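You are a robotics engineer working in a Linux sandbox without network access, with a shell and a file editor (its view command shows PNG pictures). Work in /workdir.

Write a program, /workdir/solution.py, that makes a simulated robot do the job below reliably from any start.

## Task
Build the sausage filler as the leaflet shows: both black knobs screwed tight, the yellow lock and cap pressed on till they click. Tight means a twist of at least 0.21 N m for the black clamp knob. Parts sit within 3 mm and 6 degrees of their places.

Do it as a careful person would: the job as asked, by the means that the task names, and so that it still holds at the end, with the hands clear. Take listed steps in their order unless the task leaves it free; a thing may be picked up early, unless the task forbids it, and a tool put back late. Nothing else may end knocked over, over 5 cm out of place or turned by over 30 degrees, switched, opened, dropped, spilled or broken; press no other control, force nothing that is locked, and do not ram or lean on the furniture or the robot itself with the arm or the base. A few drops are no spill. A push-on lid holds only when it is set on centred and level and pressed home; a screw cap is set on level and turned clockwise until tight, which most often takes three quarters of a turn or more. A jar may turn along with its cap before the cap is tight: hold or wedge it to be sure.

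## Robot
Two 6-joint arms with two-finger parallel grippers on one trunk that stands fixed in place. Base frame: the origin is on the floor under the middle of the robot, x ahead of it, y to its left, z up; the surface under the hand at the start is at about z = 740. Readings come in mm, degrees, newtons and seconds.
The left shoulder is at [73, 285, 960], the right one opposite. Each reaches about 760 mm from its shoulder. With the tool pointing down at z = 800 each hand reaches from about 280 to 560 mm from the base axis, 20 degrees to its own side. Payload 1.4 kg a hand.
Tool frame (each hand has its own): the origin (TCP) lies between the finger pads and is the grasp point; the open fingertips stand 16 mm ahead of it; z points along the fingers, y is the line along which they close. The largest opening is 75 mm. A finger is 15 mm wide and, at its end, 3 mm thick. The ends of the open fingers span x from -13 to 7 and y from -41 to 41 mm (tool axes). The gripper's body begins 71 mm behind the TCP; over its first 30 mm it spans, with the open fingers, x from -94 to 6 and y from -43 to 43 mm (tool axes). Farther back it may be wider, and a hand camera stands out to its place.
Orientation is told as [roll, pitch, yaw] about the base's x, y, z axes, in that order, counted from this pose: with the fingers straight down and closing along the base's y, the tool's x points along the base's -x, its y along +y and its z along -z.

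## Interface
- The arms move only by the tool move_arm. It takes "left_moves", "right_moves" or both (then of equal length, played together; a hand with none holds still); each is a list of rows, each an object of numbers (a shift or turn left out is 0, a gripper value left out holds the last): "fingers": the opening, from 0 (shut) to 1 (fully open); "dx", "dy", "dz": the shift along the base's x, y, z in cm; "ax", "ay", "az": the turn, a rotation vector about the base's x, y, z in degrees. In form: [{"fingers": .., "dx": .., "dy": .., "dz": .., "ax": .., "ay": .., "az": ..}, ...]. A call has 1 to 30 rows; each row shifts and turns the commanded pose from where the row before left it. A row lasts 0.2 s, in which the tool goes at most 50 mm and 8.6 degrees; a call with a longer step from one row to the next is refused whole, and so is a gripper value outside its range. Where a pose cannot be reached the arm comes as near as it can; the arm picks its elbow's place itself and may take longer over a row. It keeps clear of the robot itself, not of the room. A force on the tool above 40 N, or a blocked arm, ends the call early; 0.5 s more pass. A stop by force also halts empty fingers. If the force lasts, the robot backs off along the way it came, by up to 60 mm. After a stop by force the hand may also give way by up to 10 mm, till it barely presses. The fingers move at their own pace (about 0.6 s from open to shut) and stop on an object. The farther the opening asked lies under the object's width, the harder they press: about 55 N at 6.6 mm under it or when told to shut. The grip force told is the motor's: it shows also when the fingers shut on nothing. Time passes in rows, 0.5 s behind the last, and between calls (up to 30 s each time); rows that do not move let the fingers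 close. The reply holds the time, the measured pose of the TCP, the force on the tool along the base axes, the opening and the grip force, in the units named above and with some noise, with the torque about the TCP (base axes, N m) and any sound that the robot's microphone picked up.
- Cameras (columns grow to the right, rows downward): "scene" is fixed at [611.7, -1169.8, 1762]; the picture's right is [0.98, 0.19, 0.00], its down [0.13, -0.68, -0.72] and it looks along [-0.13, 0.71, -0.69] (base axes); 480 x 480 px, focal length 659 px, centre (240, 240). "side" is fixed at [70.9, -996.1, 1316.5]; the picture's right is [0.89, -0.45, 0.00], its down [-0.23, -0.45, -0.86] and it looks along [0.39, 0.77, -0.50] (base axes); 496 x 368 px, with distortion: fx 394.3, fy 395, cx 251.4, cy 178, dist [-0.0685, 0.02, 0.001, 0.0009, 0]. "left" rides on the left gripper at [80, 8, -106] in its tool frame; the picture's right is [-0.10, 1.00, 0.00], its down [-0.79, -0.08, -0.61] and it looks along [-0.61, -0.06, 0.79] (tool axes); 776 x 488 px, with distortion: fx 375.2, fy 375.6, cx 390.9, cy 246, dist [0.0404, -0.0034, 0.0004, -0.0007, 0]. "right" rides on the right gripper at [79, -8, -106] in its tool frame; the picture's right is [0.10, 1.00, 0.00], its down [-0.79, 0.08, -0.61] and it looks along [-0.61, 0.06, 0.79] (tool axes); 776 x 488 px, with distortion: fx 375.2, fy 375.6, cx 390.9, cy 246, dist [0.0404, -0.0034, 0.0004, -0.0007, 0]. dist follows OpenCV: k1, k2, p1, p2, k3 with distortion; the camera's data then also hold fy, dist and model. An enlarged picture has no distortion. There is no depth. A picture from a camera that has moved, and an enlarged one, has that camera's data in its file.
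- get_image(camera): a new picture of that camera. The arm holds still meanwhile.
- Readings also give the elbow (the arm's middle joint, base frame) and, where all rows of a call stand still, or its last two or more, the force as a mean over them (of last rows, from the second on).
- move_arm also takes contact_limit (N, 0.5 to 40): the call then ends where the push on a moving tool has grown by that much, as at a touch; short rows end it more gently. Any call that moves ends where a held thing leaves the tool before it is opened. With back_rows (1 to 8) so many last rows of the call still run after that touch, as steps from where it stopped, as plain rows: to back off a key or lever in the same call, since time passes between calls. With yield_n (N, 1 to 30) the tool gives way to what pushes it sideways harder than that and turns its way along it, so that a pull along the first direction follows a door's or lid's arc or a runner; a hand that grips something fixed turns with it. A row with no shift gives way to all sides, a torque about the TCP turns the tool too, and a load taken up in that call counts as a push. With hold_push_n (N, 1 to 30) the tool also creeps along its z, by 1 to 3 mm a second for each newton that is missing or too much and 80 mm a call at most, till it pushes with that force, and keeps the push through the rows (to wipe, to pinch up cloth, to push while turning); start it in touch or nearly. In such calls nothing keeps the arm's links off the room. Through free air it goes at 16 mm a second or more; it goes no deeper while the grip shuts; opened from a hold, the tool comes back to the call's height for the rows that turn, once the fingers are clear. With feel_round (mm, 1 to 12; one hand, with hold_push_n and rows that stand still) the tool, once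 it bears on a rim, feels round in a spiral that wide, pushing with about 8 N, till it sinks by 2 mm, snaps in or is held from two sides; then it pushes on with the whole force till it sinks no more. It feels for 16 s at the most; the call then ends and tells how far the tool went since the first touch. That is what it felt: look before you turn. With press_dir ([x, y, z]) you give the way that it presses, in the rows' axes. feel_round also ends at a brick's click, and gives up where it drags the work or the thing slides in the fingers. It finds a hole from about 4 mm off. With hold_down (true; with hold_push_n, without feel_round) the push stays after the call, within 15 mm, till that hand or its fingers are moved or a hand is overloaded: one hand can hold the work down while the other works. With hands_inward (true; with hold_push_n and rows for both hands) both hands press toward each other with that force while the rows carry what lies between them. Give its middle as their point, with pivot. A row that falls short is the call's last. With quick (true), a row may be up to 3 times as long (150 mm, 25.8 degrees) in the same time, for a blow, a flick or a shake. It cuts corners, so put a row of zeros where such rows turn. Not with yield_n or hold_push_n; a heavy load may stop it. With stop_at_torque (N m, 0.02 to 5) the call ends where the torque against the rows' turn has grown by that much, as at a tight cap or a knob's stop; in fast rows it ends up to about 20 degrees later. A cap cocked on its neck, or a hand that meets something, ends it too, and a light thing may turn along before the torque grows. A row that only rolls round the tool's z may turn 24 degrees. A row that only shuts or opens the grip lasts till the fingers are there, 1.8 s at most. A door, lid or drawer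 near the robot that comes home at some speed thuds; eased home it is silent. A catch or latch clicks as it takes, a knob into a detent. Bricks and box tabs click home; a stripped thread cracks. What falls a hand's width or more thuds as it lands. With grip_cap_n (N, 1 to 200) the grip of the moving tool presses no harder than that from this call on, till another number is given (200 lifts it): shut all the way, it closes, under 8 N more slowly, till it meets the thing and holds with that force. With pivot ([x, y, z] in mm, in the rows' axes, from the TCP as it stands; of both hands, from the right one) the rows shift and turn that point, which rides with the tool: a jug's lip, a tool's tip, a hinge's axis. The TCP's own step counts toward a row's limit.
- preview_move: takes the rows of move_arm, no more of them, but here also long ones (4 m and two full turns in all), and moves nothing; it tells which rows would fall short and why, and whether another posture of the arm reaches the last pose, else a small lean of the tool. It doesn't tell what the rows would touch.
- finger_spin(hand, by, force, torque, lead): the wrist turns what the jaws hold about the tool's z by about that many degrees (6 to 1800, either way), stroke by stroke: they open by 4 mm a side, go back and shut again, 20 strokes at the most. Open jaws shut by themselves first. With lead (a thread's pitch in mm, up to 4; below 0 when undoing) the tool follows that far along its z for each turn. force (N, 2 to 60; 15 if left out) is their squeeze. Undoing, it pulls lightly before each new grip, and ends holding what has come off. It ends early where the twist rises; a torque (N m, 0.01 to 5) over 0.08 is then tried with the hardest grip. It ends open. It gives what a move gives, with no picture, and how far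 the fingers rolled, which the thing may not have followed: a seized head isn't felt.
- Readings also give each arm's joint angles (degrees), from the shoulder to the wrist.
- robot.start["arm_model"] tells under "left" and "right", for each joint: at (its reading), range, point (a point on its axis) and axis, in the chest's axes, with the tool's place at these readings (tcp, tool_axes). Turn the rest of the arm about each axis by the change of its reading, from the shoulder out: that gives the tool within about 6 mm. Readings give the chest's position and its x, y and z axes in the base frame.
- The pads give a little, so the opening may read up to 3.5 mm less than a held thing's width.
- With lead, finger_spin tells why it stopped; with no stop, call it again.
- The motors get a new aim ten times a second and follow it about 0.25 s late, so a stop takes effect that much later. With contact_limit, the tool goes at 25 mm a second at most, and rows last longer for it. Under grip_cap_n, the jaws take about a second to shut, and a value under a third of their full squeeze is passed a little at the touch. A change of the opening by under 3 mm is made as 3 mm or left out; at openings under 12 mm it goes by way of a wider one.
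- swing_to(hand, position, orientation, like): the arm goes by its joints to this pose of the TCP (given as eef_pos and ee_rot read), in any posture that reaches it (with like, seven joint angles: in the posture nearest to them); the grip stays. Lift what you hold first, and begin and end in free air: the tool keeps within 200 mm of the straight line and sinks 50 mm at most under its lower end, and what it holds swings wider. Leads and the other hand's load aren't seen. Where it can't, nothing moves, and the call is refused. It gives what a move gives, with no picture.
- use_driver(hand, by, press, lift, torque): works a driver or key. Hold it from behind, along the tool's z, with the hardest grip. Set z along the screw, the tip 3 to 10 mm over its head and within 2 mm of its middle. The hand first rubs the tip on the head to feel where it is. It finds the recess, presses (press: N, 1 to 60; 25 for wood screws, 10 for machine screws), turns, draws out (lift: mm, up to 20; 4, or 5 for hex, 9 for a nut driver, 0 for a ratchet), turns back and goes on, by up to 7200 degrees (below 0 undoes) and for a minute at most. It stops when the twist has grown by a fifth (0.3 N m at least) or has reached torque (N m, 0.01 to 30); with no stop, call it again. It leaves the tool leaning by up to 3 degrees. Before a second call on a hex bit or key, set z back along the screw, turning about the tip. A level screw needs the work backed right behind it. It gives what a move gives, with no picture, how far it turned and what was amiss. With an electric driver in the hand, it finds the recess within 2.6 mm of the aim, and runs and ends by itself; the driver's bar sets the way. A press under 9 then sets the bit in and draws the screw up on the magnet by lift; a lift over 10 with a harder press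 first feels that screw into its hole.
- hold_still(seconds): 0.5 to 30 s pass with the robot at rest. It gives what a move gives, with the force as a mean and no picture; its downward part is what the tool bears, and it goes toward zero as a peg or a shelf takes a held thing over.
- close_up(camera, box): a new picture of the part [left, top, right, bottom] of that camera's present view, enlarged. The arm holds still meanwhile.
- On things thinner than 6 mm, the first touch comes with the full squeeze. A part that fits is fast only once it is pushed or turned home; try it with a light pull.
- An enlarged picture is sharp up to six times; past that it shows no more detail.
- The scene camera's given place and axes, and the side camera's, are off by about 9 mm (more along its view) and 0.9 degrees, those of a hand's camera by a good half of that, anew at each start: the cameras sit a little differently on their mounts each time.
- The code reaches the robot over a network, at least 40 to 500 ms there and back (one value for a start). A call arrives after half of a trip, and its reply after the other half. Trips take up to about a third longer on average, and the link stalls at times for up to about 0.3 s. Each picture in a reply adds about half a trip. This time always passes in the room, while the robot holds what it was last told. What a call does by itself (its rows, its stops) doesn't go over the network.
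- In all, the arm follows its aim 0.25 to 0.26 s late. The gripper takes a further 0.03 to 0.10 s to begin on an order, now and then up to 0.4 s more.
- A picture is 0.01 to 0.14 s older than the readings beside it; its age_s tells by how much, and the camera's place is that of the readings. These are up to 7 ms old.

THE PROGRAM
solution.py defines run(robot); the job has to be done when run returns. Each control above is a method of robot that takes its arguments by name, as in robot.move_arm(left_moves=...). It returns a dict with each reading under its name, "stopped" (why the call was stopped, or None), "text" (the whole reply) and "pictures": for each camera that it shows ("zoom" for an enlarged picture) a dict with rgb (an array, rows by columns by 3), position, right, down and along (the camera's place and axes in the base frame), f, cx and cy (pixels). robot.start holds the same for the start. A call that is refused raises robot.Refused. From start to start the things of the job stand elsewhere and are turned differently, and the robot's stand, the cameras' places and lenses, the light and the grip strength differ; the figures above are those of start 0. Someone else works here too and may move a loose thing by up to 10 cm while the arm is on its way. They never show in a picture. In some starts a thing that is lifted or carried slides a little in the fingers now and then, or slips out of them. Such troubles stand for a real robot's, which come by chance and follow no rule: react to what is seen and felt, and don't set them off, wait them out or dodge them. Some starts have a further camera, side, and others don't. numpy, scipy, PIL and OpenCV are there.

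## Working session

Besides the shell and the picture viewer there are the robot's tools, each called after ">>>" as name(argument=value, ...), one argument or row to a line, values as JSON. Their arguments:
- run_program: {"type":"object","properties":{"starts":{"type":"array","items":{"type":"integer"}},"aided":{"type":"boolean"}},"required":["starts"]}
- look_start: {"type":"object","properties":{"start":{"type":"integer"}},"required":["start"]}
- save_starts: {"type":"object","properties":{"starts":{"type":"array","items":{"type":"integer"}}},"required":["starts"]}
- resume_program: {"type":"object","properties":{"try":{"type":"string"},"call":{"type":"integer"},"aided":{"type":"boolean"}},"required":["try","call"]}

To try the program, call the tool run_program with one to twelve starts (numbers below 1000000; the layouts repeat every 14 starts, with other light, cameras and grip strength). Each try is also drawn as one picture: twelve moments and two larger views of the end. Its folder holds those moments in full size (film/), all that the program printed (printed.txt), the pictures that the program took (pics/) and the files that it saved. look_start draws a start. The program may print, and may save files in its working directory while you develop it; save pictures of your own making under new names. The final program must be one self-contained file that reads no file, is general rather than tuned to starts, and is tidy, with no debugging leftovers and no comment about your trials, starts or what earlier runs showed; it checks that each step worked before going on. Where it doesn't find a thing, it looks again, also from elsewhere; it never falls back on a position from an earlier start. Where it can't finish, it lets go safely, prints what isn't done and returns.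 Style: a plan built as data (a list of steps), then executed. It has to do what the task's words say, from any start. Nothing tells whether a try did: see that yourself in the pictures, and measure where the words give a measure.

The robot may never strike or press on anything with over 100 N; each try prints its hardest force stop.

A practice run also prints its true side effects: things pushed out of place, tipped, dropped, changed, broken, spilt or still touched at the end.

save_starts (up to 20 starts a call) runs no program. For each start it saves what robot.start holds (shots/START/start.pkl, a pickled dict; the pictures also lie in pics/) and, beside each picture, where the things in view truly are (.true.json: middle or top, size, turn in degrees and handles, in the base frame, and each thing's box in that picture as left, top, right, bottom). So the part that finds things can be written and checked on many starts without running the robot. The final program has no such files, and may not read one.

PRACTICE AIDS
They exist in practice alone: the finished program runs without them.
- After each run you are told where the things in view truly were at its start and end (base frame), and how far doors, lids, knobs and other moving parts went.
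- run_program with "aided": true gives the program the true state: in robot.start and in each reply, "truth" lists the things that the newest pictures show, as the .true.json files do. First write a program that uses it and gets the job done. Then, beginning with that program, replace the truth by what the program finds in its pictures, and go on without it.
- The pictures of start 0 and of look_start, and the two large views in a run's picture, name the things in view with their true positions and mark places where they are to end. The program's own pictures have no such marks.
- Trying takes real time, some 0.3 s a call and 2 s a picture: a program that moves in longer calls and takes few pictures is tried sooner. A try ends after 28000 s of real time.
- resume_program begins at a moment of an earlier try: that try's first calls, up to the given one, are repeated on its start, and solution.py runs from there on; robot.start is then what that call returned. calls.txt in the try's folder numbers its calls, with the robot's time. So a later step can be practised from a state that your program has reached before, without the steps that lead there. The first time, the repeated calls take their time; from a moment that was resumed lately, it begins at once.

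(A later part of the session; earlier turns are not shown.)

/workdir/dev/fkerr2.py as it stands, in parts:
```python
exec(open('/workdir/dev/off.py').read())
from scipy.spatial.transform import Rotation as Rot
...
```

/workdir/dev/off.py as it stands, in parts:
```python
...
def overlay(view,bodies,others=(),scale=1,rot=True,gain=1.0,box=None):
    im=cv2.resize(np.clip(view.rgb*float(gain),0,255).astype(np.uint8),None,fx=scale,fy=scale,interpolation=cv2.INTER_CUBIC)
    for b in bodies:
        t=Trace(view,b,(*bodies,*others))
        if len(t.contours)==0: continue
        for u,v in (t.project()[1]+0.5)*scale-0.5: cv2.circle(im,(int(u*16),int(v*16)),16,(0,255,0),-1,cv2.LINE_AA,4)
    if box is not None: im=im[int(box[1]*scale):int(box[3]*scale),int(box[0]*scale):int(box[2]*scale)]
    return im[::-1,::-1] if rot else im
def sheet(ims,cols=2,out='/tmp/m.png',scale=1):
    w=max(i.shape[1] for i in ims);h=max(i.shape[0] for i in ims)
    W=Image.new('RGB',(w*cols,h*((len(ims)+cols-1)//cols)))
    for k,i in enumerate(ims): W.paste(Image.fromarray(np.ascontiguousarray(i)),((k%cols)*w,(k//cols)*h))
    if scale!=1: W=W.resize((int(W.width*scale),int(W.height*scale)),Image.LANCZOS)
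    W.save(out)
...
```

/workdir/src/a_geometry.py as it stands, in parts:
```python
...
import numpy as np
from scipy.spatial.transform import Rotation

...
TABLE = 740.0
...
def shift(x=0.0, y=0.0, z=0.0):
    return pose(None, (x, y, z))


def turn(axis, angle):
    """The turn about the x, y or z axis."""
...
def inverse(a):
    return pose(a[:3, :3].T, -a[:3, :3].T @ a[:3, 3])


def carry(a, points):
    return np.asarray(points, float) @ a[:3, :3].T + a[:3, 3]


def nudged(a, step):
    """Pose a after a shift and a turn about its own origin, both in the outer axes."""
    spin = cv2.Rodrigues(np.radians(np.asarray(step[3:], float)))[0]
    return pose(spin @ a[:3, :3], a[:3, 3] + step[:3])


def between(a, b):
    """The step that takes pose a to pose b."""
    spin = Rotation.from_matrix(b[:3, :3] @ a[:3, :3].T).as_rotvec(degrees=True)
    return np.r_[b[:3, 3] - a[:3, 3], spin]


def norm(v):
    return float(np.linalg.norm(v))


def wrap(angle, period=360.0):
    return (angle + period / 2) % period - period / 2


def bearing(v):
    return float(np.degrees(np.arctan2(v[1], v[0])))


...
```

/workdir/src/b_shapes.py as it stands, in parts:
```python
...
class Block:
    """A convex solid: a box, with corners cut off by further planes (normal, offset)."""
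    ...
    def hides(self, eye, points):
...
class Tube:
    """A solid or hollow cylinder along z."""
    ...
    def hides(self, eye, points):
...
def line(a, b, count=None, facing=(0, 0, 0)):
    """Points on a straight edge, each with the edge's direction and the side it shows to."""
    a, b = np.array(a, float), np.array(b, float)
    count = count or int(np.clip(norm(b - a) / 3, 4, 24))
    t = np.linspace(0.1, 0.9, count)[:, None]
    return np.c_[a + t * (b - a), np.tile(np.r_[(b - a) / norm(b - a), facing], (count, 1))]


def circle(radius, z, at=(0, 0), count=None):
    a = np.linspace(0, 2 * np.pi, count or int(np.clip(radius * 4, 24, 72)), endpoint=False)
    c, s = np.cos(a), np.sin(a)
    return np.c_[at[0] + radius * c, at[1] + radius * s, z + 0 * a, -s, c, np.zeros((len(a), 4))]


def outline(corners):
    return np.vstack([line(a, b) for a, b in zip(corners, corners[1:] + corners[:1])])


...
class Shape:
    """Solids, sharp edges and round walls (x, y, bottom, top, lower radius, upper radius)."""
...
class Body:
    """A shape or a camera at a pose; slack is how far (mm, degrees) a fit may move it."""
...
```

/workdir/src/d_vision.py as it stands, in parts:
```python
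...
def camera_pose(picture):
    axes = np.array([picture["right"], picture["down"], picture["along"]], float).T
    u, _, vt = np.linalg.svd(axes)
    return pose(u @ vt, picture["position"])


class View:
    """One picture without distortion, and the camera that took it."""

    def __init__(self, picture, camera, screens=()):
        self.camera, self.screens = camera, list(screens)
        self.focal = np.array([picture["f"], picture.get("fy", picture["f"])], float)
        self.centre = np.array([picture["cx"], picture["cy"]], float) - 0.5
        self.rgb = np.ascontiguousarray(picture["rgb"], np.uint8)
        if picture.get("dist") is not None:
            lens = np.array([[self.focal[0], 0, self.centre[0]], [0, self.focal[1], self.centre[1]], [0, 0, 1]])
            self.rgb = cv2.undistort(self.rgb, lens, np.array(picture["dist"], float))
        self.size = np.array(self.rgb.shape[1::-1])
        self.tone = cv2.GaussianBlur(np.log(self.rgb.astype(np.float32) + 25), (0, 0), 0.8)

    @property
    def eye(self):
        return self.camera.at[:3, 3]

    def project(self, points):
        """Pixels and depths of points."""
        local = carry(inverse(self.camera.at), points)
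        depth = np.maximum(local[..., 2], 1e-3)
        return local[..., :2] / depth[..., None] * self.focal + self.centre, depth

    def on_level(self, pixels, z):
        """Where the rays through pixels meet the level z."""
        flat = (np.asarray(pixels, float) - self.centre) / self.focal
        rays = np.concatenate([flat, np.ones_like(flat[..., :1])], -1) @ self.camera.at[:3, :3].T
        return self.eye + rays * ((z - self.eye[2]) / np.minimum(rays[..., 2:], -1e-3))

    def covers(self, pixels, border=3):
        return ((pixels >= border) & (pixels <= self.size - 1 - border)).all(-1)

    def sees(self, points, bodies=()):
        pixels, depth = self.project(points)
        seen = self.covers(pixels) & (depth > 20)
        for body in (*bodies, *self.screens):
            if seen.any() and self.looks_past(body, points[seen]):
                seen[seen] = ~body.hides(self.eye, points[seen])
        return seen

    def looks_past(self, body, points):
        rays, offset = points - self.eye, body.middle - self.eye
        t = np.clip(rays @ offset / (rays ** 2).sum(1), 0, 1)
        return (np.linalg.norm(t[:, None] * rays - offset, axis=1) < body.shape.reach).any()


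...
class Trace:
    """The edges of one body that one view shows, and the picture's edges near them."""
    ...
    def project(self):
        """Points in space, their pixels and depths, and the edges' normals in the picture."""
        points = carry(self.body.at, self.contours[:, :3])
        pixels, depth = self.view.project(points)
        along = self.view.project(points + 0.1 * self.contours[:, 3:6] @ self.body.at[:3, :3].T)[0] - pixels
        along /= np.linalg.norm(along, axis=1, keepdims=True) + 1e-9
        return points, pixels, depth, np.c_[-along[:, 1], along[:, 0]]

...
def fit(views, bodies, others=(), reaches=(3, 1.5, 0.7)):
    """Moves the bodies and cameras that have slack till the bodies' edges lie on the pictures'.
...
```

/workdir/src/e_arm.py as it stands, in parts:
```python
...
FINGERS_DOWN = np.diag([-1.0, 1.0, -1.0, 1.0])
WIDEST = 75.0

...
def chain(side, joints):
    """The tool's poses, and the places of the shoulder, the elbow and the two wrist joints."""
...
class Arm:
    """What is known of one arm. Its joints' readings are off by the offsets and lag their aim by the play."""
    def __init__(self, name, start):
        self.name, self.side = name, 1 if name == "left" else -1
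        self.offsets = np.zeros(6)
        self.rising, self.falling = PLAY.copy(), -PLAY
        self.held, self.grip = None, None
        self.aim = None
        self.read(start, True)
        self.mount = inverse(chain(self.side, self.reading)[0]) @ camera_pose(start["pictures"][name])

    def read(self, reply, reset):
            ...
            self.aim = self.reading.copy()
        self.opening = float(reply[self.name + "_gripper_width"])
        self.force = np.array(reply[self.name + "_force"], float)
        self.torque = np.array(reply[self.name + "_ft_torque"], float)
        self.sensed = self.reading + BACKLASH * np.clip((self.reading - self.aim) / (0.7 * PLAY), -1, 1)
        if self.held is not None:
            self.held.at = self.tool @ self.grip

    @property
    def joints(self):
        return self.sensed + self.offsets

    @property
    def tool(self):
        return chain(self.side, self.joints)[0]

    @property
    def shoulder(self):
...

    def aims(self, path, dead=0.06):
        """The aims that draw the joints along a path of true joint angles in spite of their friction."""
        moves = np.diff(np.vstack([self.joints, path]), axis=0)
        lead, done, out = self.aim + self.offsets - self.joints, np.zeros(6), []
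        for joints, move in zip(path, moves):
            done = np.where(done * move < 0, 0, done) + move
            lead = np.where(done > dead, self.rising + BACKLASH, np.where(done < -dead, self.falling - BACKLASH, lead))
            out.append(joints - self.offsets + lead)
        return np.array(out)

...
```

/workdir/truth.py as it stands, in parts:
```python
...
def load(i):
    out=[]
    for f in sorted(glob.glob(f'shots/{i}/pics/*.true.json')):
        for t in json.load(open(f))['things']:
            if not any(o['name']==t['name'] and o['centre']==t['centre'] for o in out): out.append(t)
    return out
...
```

View /tmp/m.png

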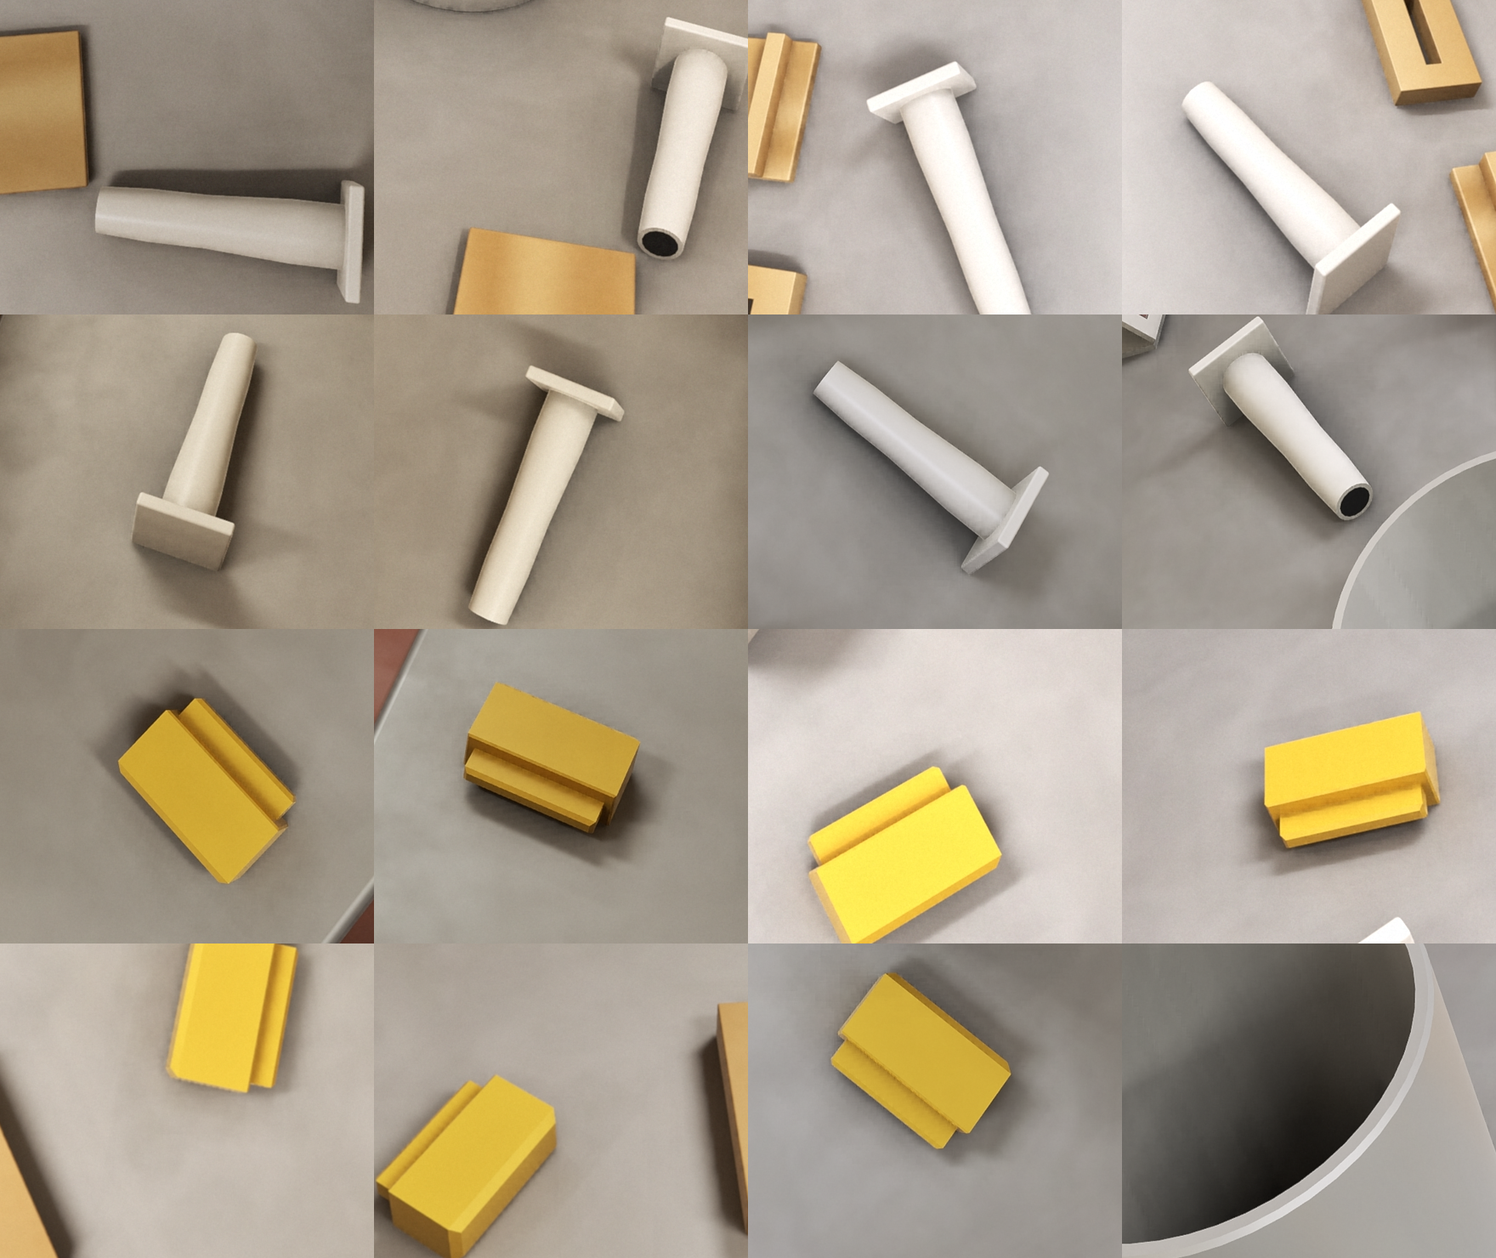

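```bash
cd /workdir; cat > src/c_parts.py <<'EOF'


# ---------------------------------------------------------------- the things

ROD_X, ROD_RADIUS, ROD_TOP = 72.1, 3.95, 203.0
CUP_FLOOR, CUP_TOP, SOCKET_TOP = 55.1, 67.0, 59.6
SLOT_BACK, SLOT_FRONT = -56.1, -61.8


def mirrored(side, low, high):
    xs = sorted((side * low[0], side * high[0]))
    return Block((xs[0], *low[1:]), (xs[1], *high[1:]))


def base_shape():
    solids = [Block((-94.3, -69.3, 5), (94.3, 59.3, 11.4)), Tube(51, 12, CUP_FLOOR), Tube(51, CUP_FLOOR, 65, 45.8),
              Tube(51, 65, CUP_TOP, 47.5), Block((-25.8, SLOT_BACK, 12), (25.8, -44, SOCKET_TOP))]
    edges = [circle(51.05, CUP_TOP), circle(47.5, CUP_TOP), circle(13.8, CUP_FLOOR, count=36),
             line((-18.6, SLOT_BACK, SOCKET_TOP), (18.6, SLOT_BACK, SOCKET_TOP), 10)]
    walls = [(0, 0, 15, 60, 51.05, 51.05)]
    for s in (1, -1):
        solids += [mirrored(s, (18.6, -65.9, 12), (25.8, SLOT_BACK, SOCKET_TOP)),
                   mirrored(s, (12, -65.9, 12), (18.6, SLOT_FRONT, SOCKET_TOP)),
                   Tube(ROD_RADIUS, 12, ROD_TOP - 1, at=(s * ROD_X, 0)),
                   Tube(7.6, 12, 19, at=(s * ROD_X, 0)), Tube(7.6, 164, 171, at=(s * ROD_X, 0))]
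        edges += [line((s * x, -65.9, 15), (s * x, -65.9, 50), 10) for x in (25.85, 11.95)]
        corners = [(11.95, -65.9), (11.95, SLOT_FRONT), (18.6, SLOT_FRONT), (18.6, SLOT_BACK)]
        edges += [line((s * a[0], a[1], SOCKET_TOP), (s * b[0], b[1], SOCKET_TOP)) for a, b in zip(corners, corners[1:])]
        edges.append(circle(2.9, ROD_TOP, (s * ROD_X, 0), 16))
        walls += [(s * ROD_X, 0, 25, 160, ROD_RADIUS, ROD_RADIUS), (s * ROD_X, 0, 175, 202, ROD_RADIUS, ROD_RADIUS)]
    corners = [(-1, -1), (1, -1), (1, 1), (-1, 1)]
    for a, b in zip(corners, corners[1:] + corners[:1]):
        inward = -np.r_[np.add(a, b), 0]
        edges += [line((94.5 * a[0], 64.5 * a[1] - 5.05, z), (94.5 * b[0], 64.5 * b[1] - 5.05, z), 24, facing)
                  for z, facing in ((11.5, inward), (5.0, -inward))]
    return Shape(solids, edges, walls)


def finger_shape():
    """One finger in the tool's axes, its pad on y = 0, as the hand's camera sees its outline."""
    outer = [(6.5, 3.09, 15), (6.5, 7.64, -11.4), (6.5, 25.3, -54.4)]
    lower = [(5.5, 0.07, 16), (-4.3, 0.07, 16.1), (-17, 0.07, 2.3), (-39, 1.5, -21.5)]
    edges = [line(a, b, 14) for a, b in zip(outer, outer[1:])] + [line((6.5, 0.3, 16), (6.5, 2, 16))]
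    edges += [line(a, b, 10, (0, -1, 0)) for a, b in zip(lower, lower[1:])]
    return Shape([Block((0, 3, -40), (1, 4, -39))], edges)


BASE, FINGER = base_shape(), finger_shape()
BLADE = Shape([Block((-60, -0.6, -11), (7.2, 9, 16.8), [(0, 1, 0.172, 6.5), (-1, 0, 0.92, 20.2)]),
               Block((-96, -0.6, -75), (7.2, 27, -11), [(0, 1, 0.41, 3.9), (-1, 0, 0.92, 20.2)])])
PALM = Shape([Block((-96, -46, -130), (9, 46, -62))])
EOF
cat >> src/d_vision.py <<'EOF'


def hue_mask(view, hue):
    """Which pixels have that colour, with the table's grey taken as neutral."""
    red, green, blue = cv2.split(view.tone - view.grey)
    light = (red + green + blue) / 3
    plain = np.maximum(np.abs(red - green), np.abs(green - blue)) < 0.22
    return {"red": lambda: (red - green > 0.62) & (red - green > 3 * (green - blue)),
            "blue": lambda: blue - red > 0.4,
            "yellow": lambda: (green - blue > 0.68) & (green - blue > 1.6 * (red - green)),
            "black": lambda: plain & (light < -0.55),
            "white": lambda: plain & (light > -0.5)}[hue]()


def from_above(view, image, level, corner, size, step):
    """A picture laid flat on a level: columns run along x, rows along y."""
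    lens = np.array([[view.focal[0], 0, view.centre[0]], [0, view.focal[1], view.centre[1]], [0, 0, 1]])
    ground = np.array([[step, 0, corner[0]], [0, step, corner[1]], [0, 0, level], [0, 0, 1]], float)
    return cv2.warpPerspective(image, lens @ inverse(view.camera.at)[:3] @ ground, tuple(size),
                               flags=cv2.INTER_LINEAR | cv2.WARP_INVERSE_MAP)


def scan(view, shape, mask, stances, spot, reach, step):
    """Slides a shape, in each of its stances, over the table round a spot. Gives (score, pose) of the best fits."""
    level = np.median(carry(stances[0], shape.contours(np.array([0, 0, 1e3]))[:, :3])[:, 2])
    half, rim = int(reach / step), int(1.5 * shape.reach / step) + 4
    ground = (level, np.subtract(spot, (half + rim) * step), (2 * (half + rim) + 1,) * 2, step)
    mask = from_above(view, mask, *ground)
    if mask.sum() * step ** 2 < 60:
        return []
    tone = cv2.GaussianBlur(from_above(view, view.tone, *ground), (0, 0), 0.6)
    across, down = cv2.Sobel(tone, -1, 1, 0) / 8, cv2.Sobel(tone, -1, 0, 1) / 8
    field = np.dstack([(across ** 2 - down ** 2).sum(2), 2 * (across * down).sum(2)])
    inside = cv2.erode((tone[..., 0] > 3).astype(np.float32), np.ones((7, 7)))
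    field *= (cv2.dilate(mask, np.ones((3, 3))) * inside / (np.linalg.norm(field, axis=2) + 0.03 ** 2))[..., None]
    field = cv2.GaussianBlur(field, (0, 0), 0.7)
    found = []
    for stance in stances:
        at = shift(*spot) @ stance
        eye = carry(inverse(at), view.eye)
        contours = shape.contours(eye)
        contours = contours[~shape.hides(eye, contours[:, :3])]
        points = carry(at, np.stack([contours[:, :3], contours[:, :3] + 0.1 * contours[:, 3:6]]))
        flat = view.eye + (points - view.eye) * ((level - view.eye[2]) / (points[..., 2:] - view.eye[2]))
        angle = 2 * np.arctan2(*(flat[1] - flat[0]).T[1::-1])
        cells = np.rint((flat[0, :, :2] - spot) / step).astype(int) + rim
        keep = ((cells >= 0) & (cells <= 2 * rim)).all(1)
        stencil = np.zeros((2 * rim + 1, 2 * rim + 1, 2), np.float32)
        np.add.at(stencil, (cells[keep, 1], cells[keep, 0]), -np.c_[np.cos(angle), np.sin(angle)][keep])
        score = cv2.matchTemplate(field, stencil, cv2.TM_CCORR) / max(keep.sum(), 20)
        for row, column in np.argwhere((score == cv2.dilate(score, np.ones((9, 9)))) & (score > 0.12)):
            found.append((float(score[row, column]), shift((column - half) * step, (row - half) * step) @ at))
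    return sorted(found, key=lambda item: -item[0])
EOF
python3 - <<'EOF'
import re
p='/workdir/src/d_vision.py'; s=open(p).read()
s=s.replace('''        self.tone = cv2.GaussianBlur(np.log(self.rgb.astype(np.float32) + 25), (0, 0), 0.8)
''','''        self.tone = cv2.GaussianBlur(np.log(self.rgb.astype(np.float32) + 25), (0, 0), 0.8)
        few = self.tone[::8, ::8].reshape(-1, 3)
        plain = (np.ptp(few, axis=1) < 0.4) & (few.mean(1) > 4.55)
        self.grey = np.median(few[plain], 0) if plain.sum() > 50 else np.full(3, 5.0, np.float32)
''')
open(p,'w').write(s)
EOF
cat > dev/t1.py <<'EOF'
exec(open('dev/off.py').read())
ims=[]
for st in (0,1,2,5,6,7,10,12):
    L=pickle.load(open(f'runs/012_start{st}/log.pkl','rb'))['log']
    S=[l for l in L if l['kind']=='survey']
    for l in (S[0],S[1]) if st in(0,1,5,6) else (S[11],):
        v=View(l['pic'],Body(None,camera_pose(l['pic'])))
        im=(v.rgb*0.6).astype(np.uint8)
        for h,c in(('red',(255,0,255)),('blue',(0,255,255)),('yellow',(255,255,0)),('black',(0,120,0))): im[hue_mask(v,h)]=c
        ims.append(im[::-1,::-1])
sheet(ims,cols=3,scale=0.62)
EOF
python3 dev/t1.py
```

```text
(no output)
```

View /tmp/m.png

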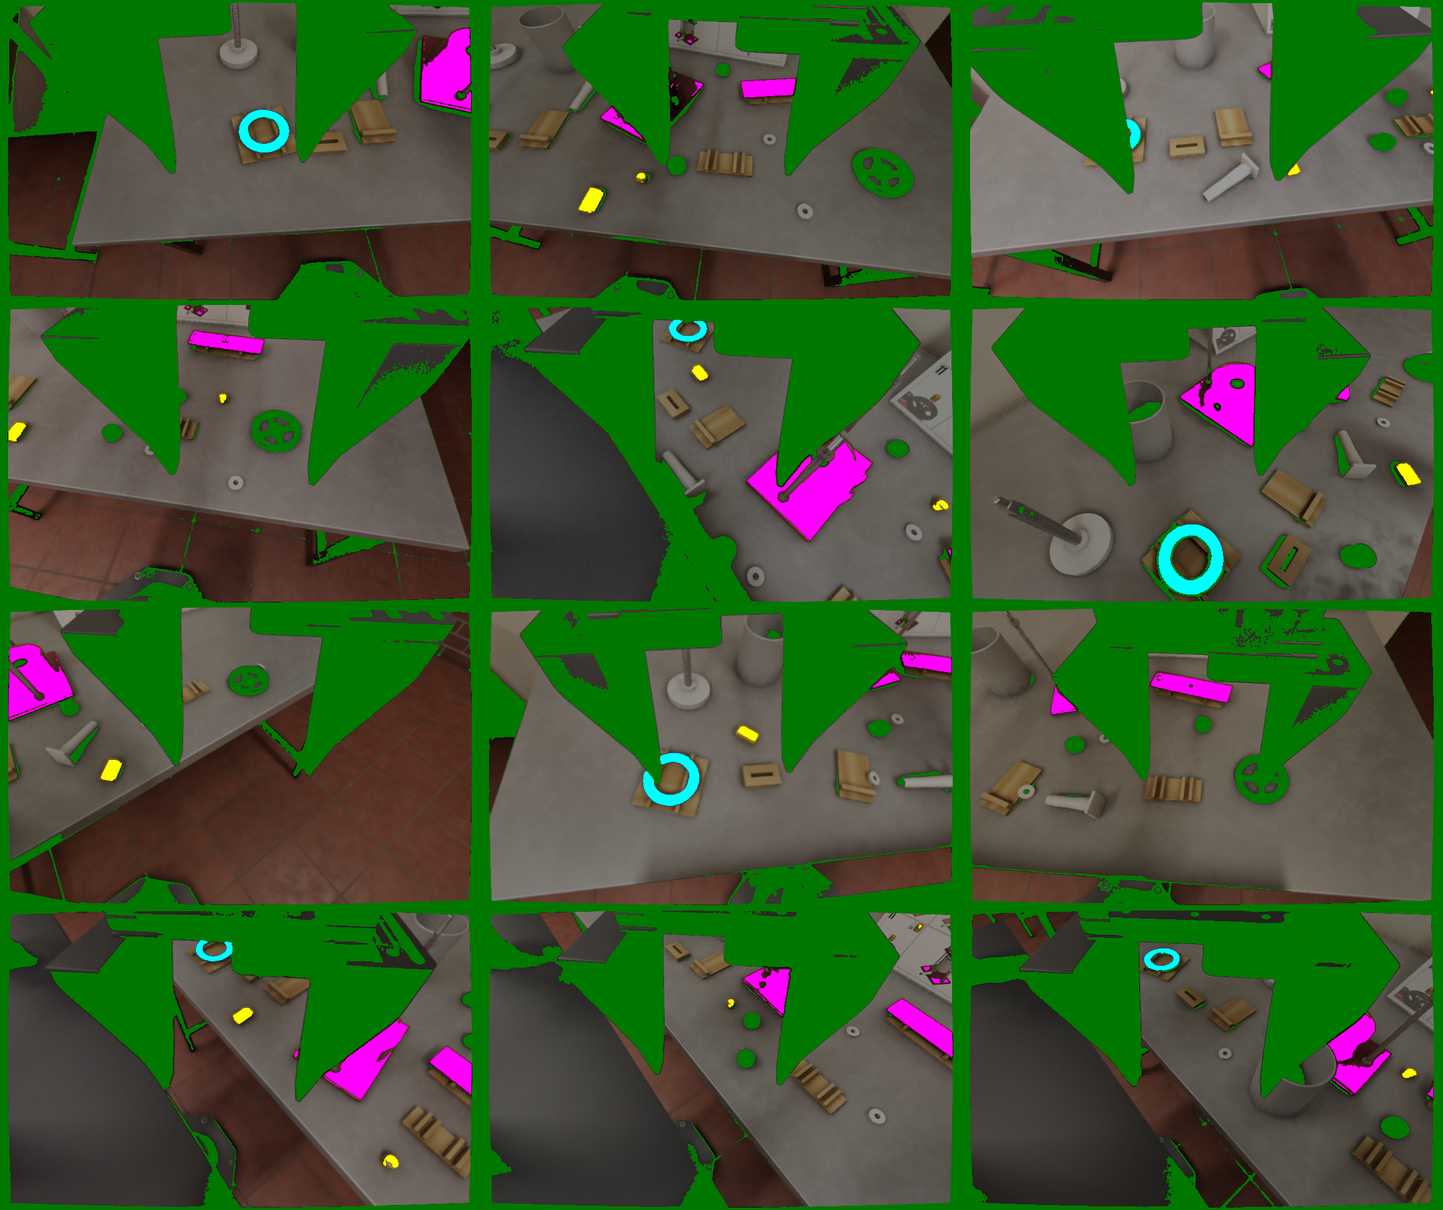

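```bash
cd /workdir; python3 - <<'EOF'
p='/workdir/src/d_vision.py'; s=open(p).read()
a=s.index('class View:'); b=s.index('    @property\n    def eye')
s=s[:a]+'''class View:
    """One picture without distortion, and the camera that took it."""

    def __init__(self, picture, camera):
        self.camera = camera
        self.focal = np.array([picture["f"], picture.get("fy", picture["f"])], float)
        self.centre = np.array([picture["cx"], picture["cy"]], float) - 0.5
        rgb = np.ascontiguousarray(picture["rgb"], np.uint8)
        self.size = np.array(rgb.shape[1::-1])
        if picture.get("dist") is not None:
            maps = cv2.initUndistortRectifyMap(self.lens, np.array(picture["dist"], float), None, self.lens,
                                               rgb.shape[1::-1], cv2.CV_32FC1)
            rgb = cv2.remap(rgb, *maps, cv2.INTER_LINEAR, borderMode=cv2.BORDER_REPLICATE)
        self.tone = cv2.GaussianBlur(np.log(rgb.astype(np.float32) + 25), (0, 0), 0.8)
        self.clear = np.ones(rgb.shape[:2], bool)
        few = self.tone[::8, ::8].reshape(-1, 3)
        plain = (np.ptp(few, axis=1) < 0.4) & (few.mean(1) > 4.55)
        self.grey = np.median(few[plain], 0) if plain.sum() > 50 else np.full(3, 5.0, np.float32)

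    @property
    def lens(self):
        return np.array([[self.focal[0], 0, self.centre[0]], [0, self.focal[1], self.centre[1]], [0, 0, 1]])

    def screen(self, bodies):
        """Marks the pixels that these bodies, the camera's own hand, take up."""
        pixels = np.stack(np.meshgrid(*(np.arange(1.5, n, 4) for n in self.size)), -1)
        far = self.eye + 400 * self.rays(pixels.reshape(-1, 2))
        hidden = np.any([body.hides(self.eye, far) for body in bodies], 0).reshape(pixels.shape[:2])
        hidden = cv2.dilate(hidden.astype(np.uint8), np.ones((3, 3)))
        self.clear = cv2.resize(hidden, self.clear.shape[::-1], interpolation=cv2.INTER_NEAREST) == 0

'''+s[b:]
a=s.index('    def on_level('); b=s.index('    def looks_past')
s=s[:a]+'''    def rays(self, pixels):
        flat = (np.asarray(pixels, float) - self.centre) / self.focal
        return np.concatenate([flat, np.ones_like(flat[..., :1])], -1) @ self.camera.at[:3, :3].T

    def covers(self, pixels, border=3):
        inside = ((pixels >= border) & (pixels <= self.size - 1 - border)).all(-1)
        cells = np.where(inside[..., None], pixels, 0).astype(int)
        return inside & self.clear[cells[..., 1], cells[..., 0]]

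    def sees(self, points, bodies=()):
        pixels, depth = self.project(points)
        seen = self.covers(pixels) & (depth > 20)
        for body in bodies:
            if seen.any() and self.looks_past(body, points[seen]):
                seen[seen] = ~body.hides(self.eye, points[seen])
        return seen

'''+s[b:]
a=s.index('    red, green, blue = cv2.split'); b=s.index('def from_above')
s=s[:a]+'''    red, green, blue = cv2.split(np.log((np.exp(view.tone) - 17) / (np.exp(view.grey) - 17)))
    if hue == "red":
        return view.clear & (red - green > 0.8) & (red - green > 3 * (green - blue))
    if hue == "blue":
        return view.clear & (blue - red > 0.5)
    if hue == "yellow":
        return view.clear & (green - blue > 0.8) & (green - blue > 1.8 * (red - green))
    plain = view.clear & (np.maximum(np.abs(red - green), np.abs(green - blue)) < 0.25)
    return plain & (green < -0.65 if hue == "black" else green > -0.6)


'''+s[b:]
s=s.replace('''    lens = np.array([[view.focal[0], 0, view.centre[0]], [0, view.focal[1], view.centre[1]], [0, 0, 1]])
    ground''','''    ground''').replace("warpPerspective(image, lens @","warpPerspective(image, view.lens @")
s=s.replace("    inside = cv2.erode((tone[..., 0] > 3).astype(np.float32), np.ones((7, 7)))\n","    inside = cv2.erode(from_above(view, view.clear.astype(np.uint8), *ground), np.ones((5, 5)))\n")
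open(p,'w').write(s)
p='/workdir/src/e_arm.py'; s=open(p).read()
s=s.replace('''    def aims(self''','''    def hand(self, tool=None, opening=None):
        """The fingers and the palm as bodies."""
        tool = self.tool if tool is None else tool
        gap = shift(0, (self.opening if opening is None else opening) / 2)
        return [Body(BLADE, tool @ gap), Body(BLADE, tool @ OTHER_FINGER @ gap), Body(PALM, tool)]

    def view(self, picture):
        view = View(picture, Body(None, self.tool @ self.mount))
        view.arm, view.sensed = self, self.sensed
        view.screen(self.hand())
        return view

    def aims(self''').replace('WIDEST = 75.0','OTHER_FINGER = np.diag([1.0, -1.0, 1.0, 1.0])\nWIDEST = 75.0')
open(p,'w').write(s)
EOF
cat > src/f_calibration.py <<'EOF'


# ---------------------------------------------------------------- calibration

def fit_mount(arm, pictures):
    """Finds where the camera sits on the hand from pictures of the open fingers. Gives the edges' support."""
    camera = Body(None, arm.mount, (4, 4, 6, 0.6, 0.6, 0.6))
    views = [View(picture, camera) for picture in pictures]
    gap = shift(0, arm.opening / 2)
    fingers = [Body(FINGER, gap), Body(FINGER, OTHER_FINGER @ gap)]
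    for view in views:
        view.tone = np.minimum(view.tone, view.grey - 0.25)
    tries = []
    for depth in (-7, 0, 7):
        camera.at = arm.mount @ shift(z=depth)
        tries.append((min(fit(views, fingers, reaches=(9, 5, 2.5, 1)))[0], camera.at))
    support, mount = max(tries, key=lambda item: item[0])
    if support > 0.45:
        arm.mount = arm.seen_mount = mount
    return support


def sight_base(view, guess, others=(), yaws=range(0, 360, 10), reach=70):
    """Finds the base in one view whatever the camera's error. Gives the support and the camera's pose on the base."""
    camera, best = view.camera, (0, None)
    stances = [shift(z=TABLE) @ turn("z", yaw) for yaw in yaws]
    for _, at in scan(view, BASE, hue_mask(view, "red").astype(np.uint8), stances, guess, reach, 3.0)[:6]:
        view.camera = Body(None, camera.at, (15, 15, 15, 3, 3, 3))
        support, count = fit([view], [Body(BASE, at)], others, reaches=(9, 5, 2.5, 1.2, 0.7))[0]
        if count > 150 and support > best[0]:
            best = support, inverse(at) @ view.camera.at
    view.camera = camera
    return best


def calibrate(arms, rounds):
    """Fits the joints' offsets and the cameras' mounts to rounds of sightings (arm, joints, camera on base).

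    The base stands still within a round. Gives its pose in the last one and each sighting's miss there.
    """
    spread = np.tile([0.8, 0.8, 0.8, 2, 2, 3, 0.4, 0.4, 0.4, 0.6, 0.6, 0.6], len(arms))
    middle = np.array([0, 0, 60.0])

    def cameras(sightings, x):
        found = []
        for arm, errors in zip(arms, (x[:len(spread)] * spread).reshape(-1, 12)):
            joints = np.array([sensed for _, sensed, _ in sightings]) + errors[:6]
            found.append(chain(arm.side, joints)[0] @ nudged(np.eye(4), errors[6:]) @ arm.seen_mount)
        return np.array([found[arms.index(arm)][k] for k, (arm, _, _) in enumerate(sightings)])

    def misses(sightings, x, place):
        seen = inverse(shift(*place[:2], TABLE) @ turn("z", place[2])) @ cameras(sightings, x)
        seen = seen @ np.array([inverse(camera) for _, _, camera in sightings])
        spins = Rotation.from_matrix(seen[:, :3, :3]).as_rotvec(degrees=True)
        return np.c_[(seen[:, :3, :3] @ middle + seen[:, :3, 3] - middle) / 0.6, spins / 0.2]

    def residuals(x):
        places = x[len(spread):].reshape(-1, 3)
        return np.concatenate([x[:len(spread)]] + [misses(r, x, p).ravel() for r, p in zip(rounds, places)])

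    x = np.zeros(len(spread))
    for sightings in rounds:
        base = cameras(sightings, x)[0] @ inverse(sightings[0][2])
        x = np.r_[x, base[:2, 3], bearing(base[:, 0])]
    x = least_squares(residuals, x, loss="soft_l1", f_scale=3, max_nfev=25).x
    x = least_squares(residuals, x, loss="cauchy", f_scale=2.5, max_nfev=25).x
    for arm, errors in zip(arms, (x[:len(spread)] * spread).reshape(-1, 12)):
        arm.offsets, arm.mount = errors[:6], nudged(np.eye(4), errors[6:]) @ arm.seen_mount
    return shift(*x[-3:-1], TABLE) @ turn("z", x[-1]), np.abs(misses(rounds[-1], x, x[-3:])).max(1)
EOF
sed -i 's/^from scipy.spatial.transform import Rotation/from scipy.optimize import least_squares\nfrom scipy.spatial.transform import Rotation/' src/a_geometry.py
sed -i 's/^        self.mount = inverse(chain(self.side, self.reading)\[0\]) @ camera_pose(start\["pictures"\]\[name\])/&\n        self.seen_mount = self.mount/' src/e_arm.py
python3 - <<'EOF'
p='/workdir/dev/off.py'; s=open(p).read()
s=s.replace("np.clip(view.rgb*float(gain),0,255)","np.clip((np.exp(view.tone)-25)*float(gain),0,255)")
s+='''
def load_run(path):
    D=pickle.load(open(path+'/log.pkl','rb')); arms={}
    for l in D['log']:
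        if l['h'] not in arms:
            a=arms[l['h']]=Arm.__new__(Arm); a.name=l['h']; a.side=1 if l['h']=='left' else -1; a.offsets=np.zeros(6); a.mount=a.seen_mount=l['mount']; a.opening=l['opening']; a.held=None
    return D,arms
def mkview(arms,l):
    a=arms[l['h']]; a.sensed=l['sensed']; a.opening=l['opening']; return a.view(l['pic'])
'''
open(p,'w').write(s)
EOF
cat > dev/t2.py <<'EOF'
exec(open('dev/off.py').read())
out={}
for st in (0,1,2,5,6,7,10,12):
    D,arms=load_run(f'runs/012_start{st}'); t0=time.process_time()
    T=[t for t in D['truth'] if t['name']=='sausage filler base'][0]
    for a in arms.values():
        m0=a.mount; s=fit_mount(a,[l['pic'] for l in D['log'] if l['h']==a.name and l['kind']=='survey'][:3]); print(a.name,round(s,2),between(np.eye(4),inverse(m0)@a.mount),end=' ')
    t1=time.process_time(); S=[]
    for l in D['log']:
        if l['kind']=='base':
            v=mkview(arms,l); s,c=sight_base(v,np.array(T['centre'][:2])+(15,-15)); S.append((s,v.arm,v.sensed,c))
    print('\n',st,np.array([s[0] for s in S]),'t %.1f %.1f'%(t1-t0,time.process_time()-t1))
    S=[s[1:] for s in sorted(S,key=lambda s:-s[0]) if s[0]>.55]
    t1=time.process_time(); B,m=calibrate(list(arms.values()),[S]); print('  ',m,(B@shift(0,-5))[:2,3]-T['centre'][:2],round(wrap(bearing(B[:,0])-T['yaw']),2),[a.offsets for a in arms.values()],'t %.1f'%(time.process_time()-t1))
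    out[st]=({h:(a.offsets,a.mount) for h,a in arms.items()},B)
pickle.dump(out,open('dev/cal012.pkl','wb'))
EOF
export OMP_NUM_THREADS=1 OPENBLAS_NUM_THREADS=1; python3 dev/t2.py
```

```text
left 0.92 [-0.55 -5.39  3.46  0.43 -0.19  0.17] right 0.92 [ 3.75 -1.99 -3.24  0.86 -0.22  0.12] 
 0 [0.36 0.43 0.48 0.38 0.93 0.86 0.9  0.87] t 0.2 3.1
   [2.63 1.36 0.59 1.29] [ 4.11 -0.2 ] 0.83 [array([0., 0., 0., 0., 0., 0.]), array([-0.  , -0.12, -0.35, -0.44,  0.18, -1.48])] t 0.1
left 0.33 [0. 0. 0. 0. 0. 0.] right 0.93 [ 1.13 -0.79 12.09  0.4   0.15  0.53] 
 1 [0.67 0.9  0.87 0.87 0.44 0.49 0.83 0.89] t 0.3 3.2
   [ 3.35  0.71  7.46  1.87  0.31 11.37] [-5.23  0.83] 0.36 [array([ 0.94, -0.63,  2.51, -3.24,  1.2 ,  0.48]), array([ 0.8 ,  0.06,  0.14,  1.33,  1.62, -3.04])] t 0.2
left 0.91 [-2.12  4.19 -0.57  1.28  0.53 -0.51] right 0.89 [-3.6   0.69  5.32  0.71  0.06  0.17] 
 2 [0.67 0.89 0.87 0.88 0.78 0.54 0.38 0.46] t 0.2 3.1
   [1.44 1.82 2.05 0.26 1.81] [-8.43 -5.  ] -1.24 [array([-0.63,  1.05, -0.44,  2.25, -0.8 ,  0.89]), array([ 0.14,  0.2 ,  0.24,  3.23,  3.41, -0.47])] t 0.1
left 0.95 [-1.51  1.48  2.21  0.77 -0.43 -0.32] right 0.87 [ 1.95 -5.59  5.23  0.87 -0.04  0.2 ] 
 5 [0.89 0.9  0.93 0.88 0.86 0.77 0.86 0.84] t 0.2 2.9
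   [4.03 3.12 3.31 1.42 1.7  0.8  1.08 0.9 ] [1.8  1.91] 0.67 [array([-0.18, -0.04, -0.59,  0.29,  0.64,  1.31]), array([ 0.74,  0.43, -0.98, -0.01,  1.2 , -2.47])] t 0.2
left 0.87 [ 3.72 -3.52  4.38  0.38 -0.53 -0.2 ] right 0.82 [  1.73   1.84 -14.39   0.03  -0.09   0.44] 
 6 [0.5  0.37 0.37 0.48 0.87 0.73 0.88 0.57] t 0.2 3.1
   [ 1.21  4.13  3.96 11.99] [-9.53  3.82] 1.4 [array([0., 0., 0., 0., 0., 0.]), array([ 0.  , -0.56,  1.22,  1.79, -0.17, -0.41])] t 0.2
left 0.94 [-2.67 -2.62  0.75  0.3  -0.27 -0.54] right 0.83 [-4.57  4.53  5.04  0.04  0.32 -0.27] 
 7 [0.41 0.61 0.65 0.5  0.51 0.46 0.46 0.81] t 0.2 3.1
   [  0.3  886.77  12.13] [ 1.71 -5.31] -1.97 [array([ 1.19, -0.13,  0.3 , -3.24,  2.1 , -3.51]), array([-0.05,  0.49,  0.05,  1.58, -0.26,  0.83])] t 0.2
left 0.92 [-0.77 -2.72 -3.39  1.56 -0.44 -0.02] right 0.92 [ 0.24 -2.07 -6.07  0.21 -0.28 -0.12] 
 10 [0.91 0.92 0.89 0.89 0.87 0.88 0.88 0.85] t 0.2 3.1
   [3.84 2.12 2.72 2.02 1.24 1.19 1.61 1.78] [-1.63 -6.54] -1.16 [array([ 1.28,  0.19, -0.44, -0.47,  1.13, -3.83]), array([-0.9 ,  0.38, -0.28,  1.97,  0.04, -2.83])] t 0.2
left 0.94 [ 5.5  -2.5   0.94  0.02 -0.79 -0.22] right 0.9 [-1.02  4.78  2.02  0.58 -0.15  0.21] 
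 12 [0.58 0.81 0.79 0.92 0.83 0.87 0.91 0.84] t 0.2 3.3
   [  1.23   3.13   1.35   0.69   2.85 899.93   3.61 899.82] [7.78 3.5 ] 0.3 [array([-0.63,  0.43, -0.83, -0.63, -0.48, -5.44]), array([ 0.27, -0.34, -0.27, -1.45, -0.08, -0.21])] t 0.2
```

```bash
cd /workdir; cat > dev/t3.py <<'EOF'
exec(open('dev/off.py').read())
ims=[]
for st,ks in ((0,(0,1,2)),(2,(6,7)),(6,(0,1)),(7,(0,2,4)),(12,(0,1))):
    D,arms=load_run(f'runs/012_start{st}')
    T=[t for t in D['truth'] if t['name']=='sausage filler base'][0]
    L=[l for l in D['log'] if l['kind']=='base']
    for k in ks:
        v=mkview(arms,L[k]); B=shift(*T['centre'][:2],740)@turn('z',T['yaw'])@shift(0,5)
        im=overlay(v,[Body(BASE,B)],rot=False).copy()
        s,c=sight_base(v,np.array(T['centre'][:2])+(15,-15))
        if c is not None:
            v.camera.at=c
            for u in Trace(v,Body(BASE,np.eye(4)),[Body(BASE,np.eye(4))]).project()[1]: cv2.circle(im,(int(u[0]),int(u[1])),2,(0,128,255),-1)
        ims.append(im[::-1,::-1])
sheet(ims,cols=3,scale=0.62)
EOF
python3 dev/t3.py
```

```text
(no output)
```

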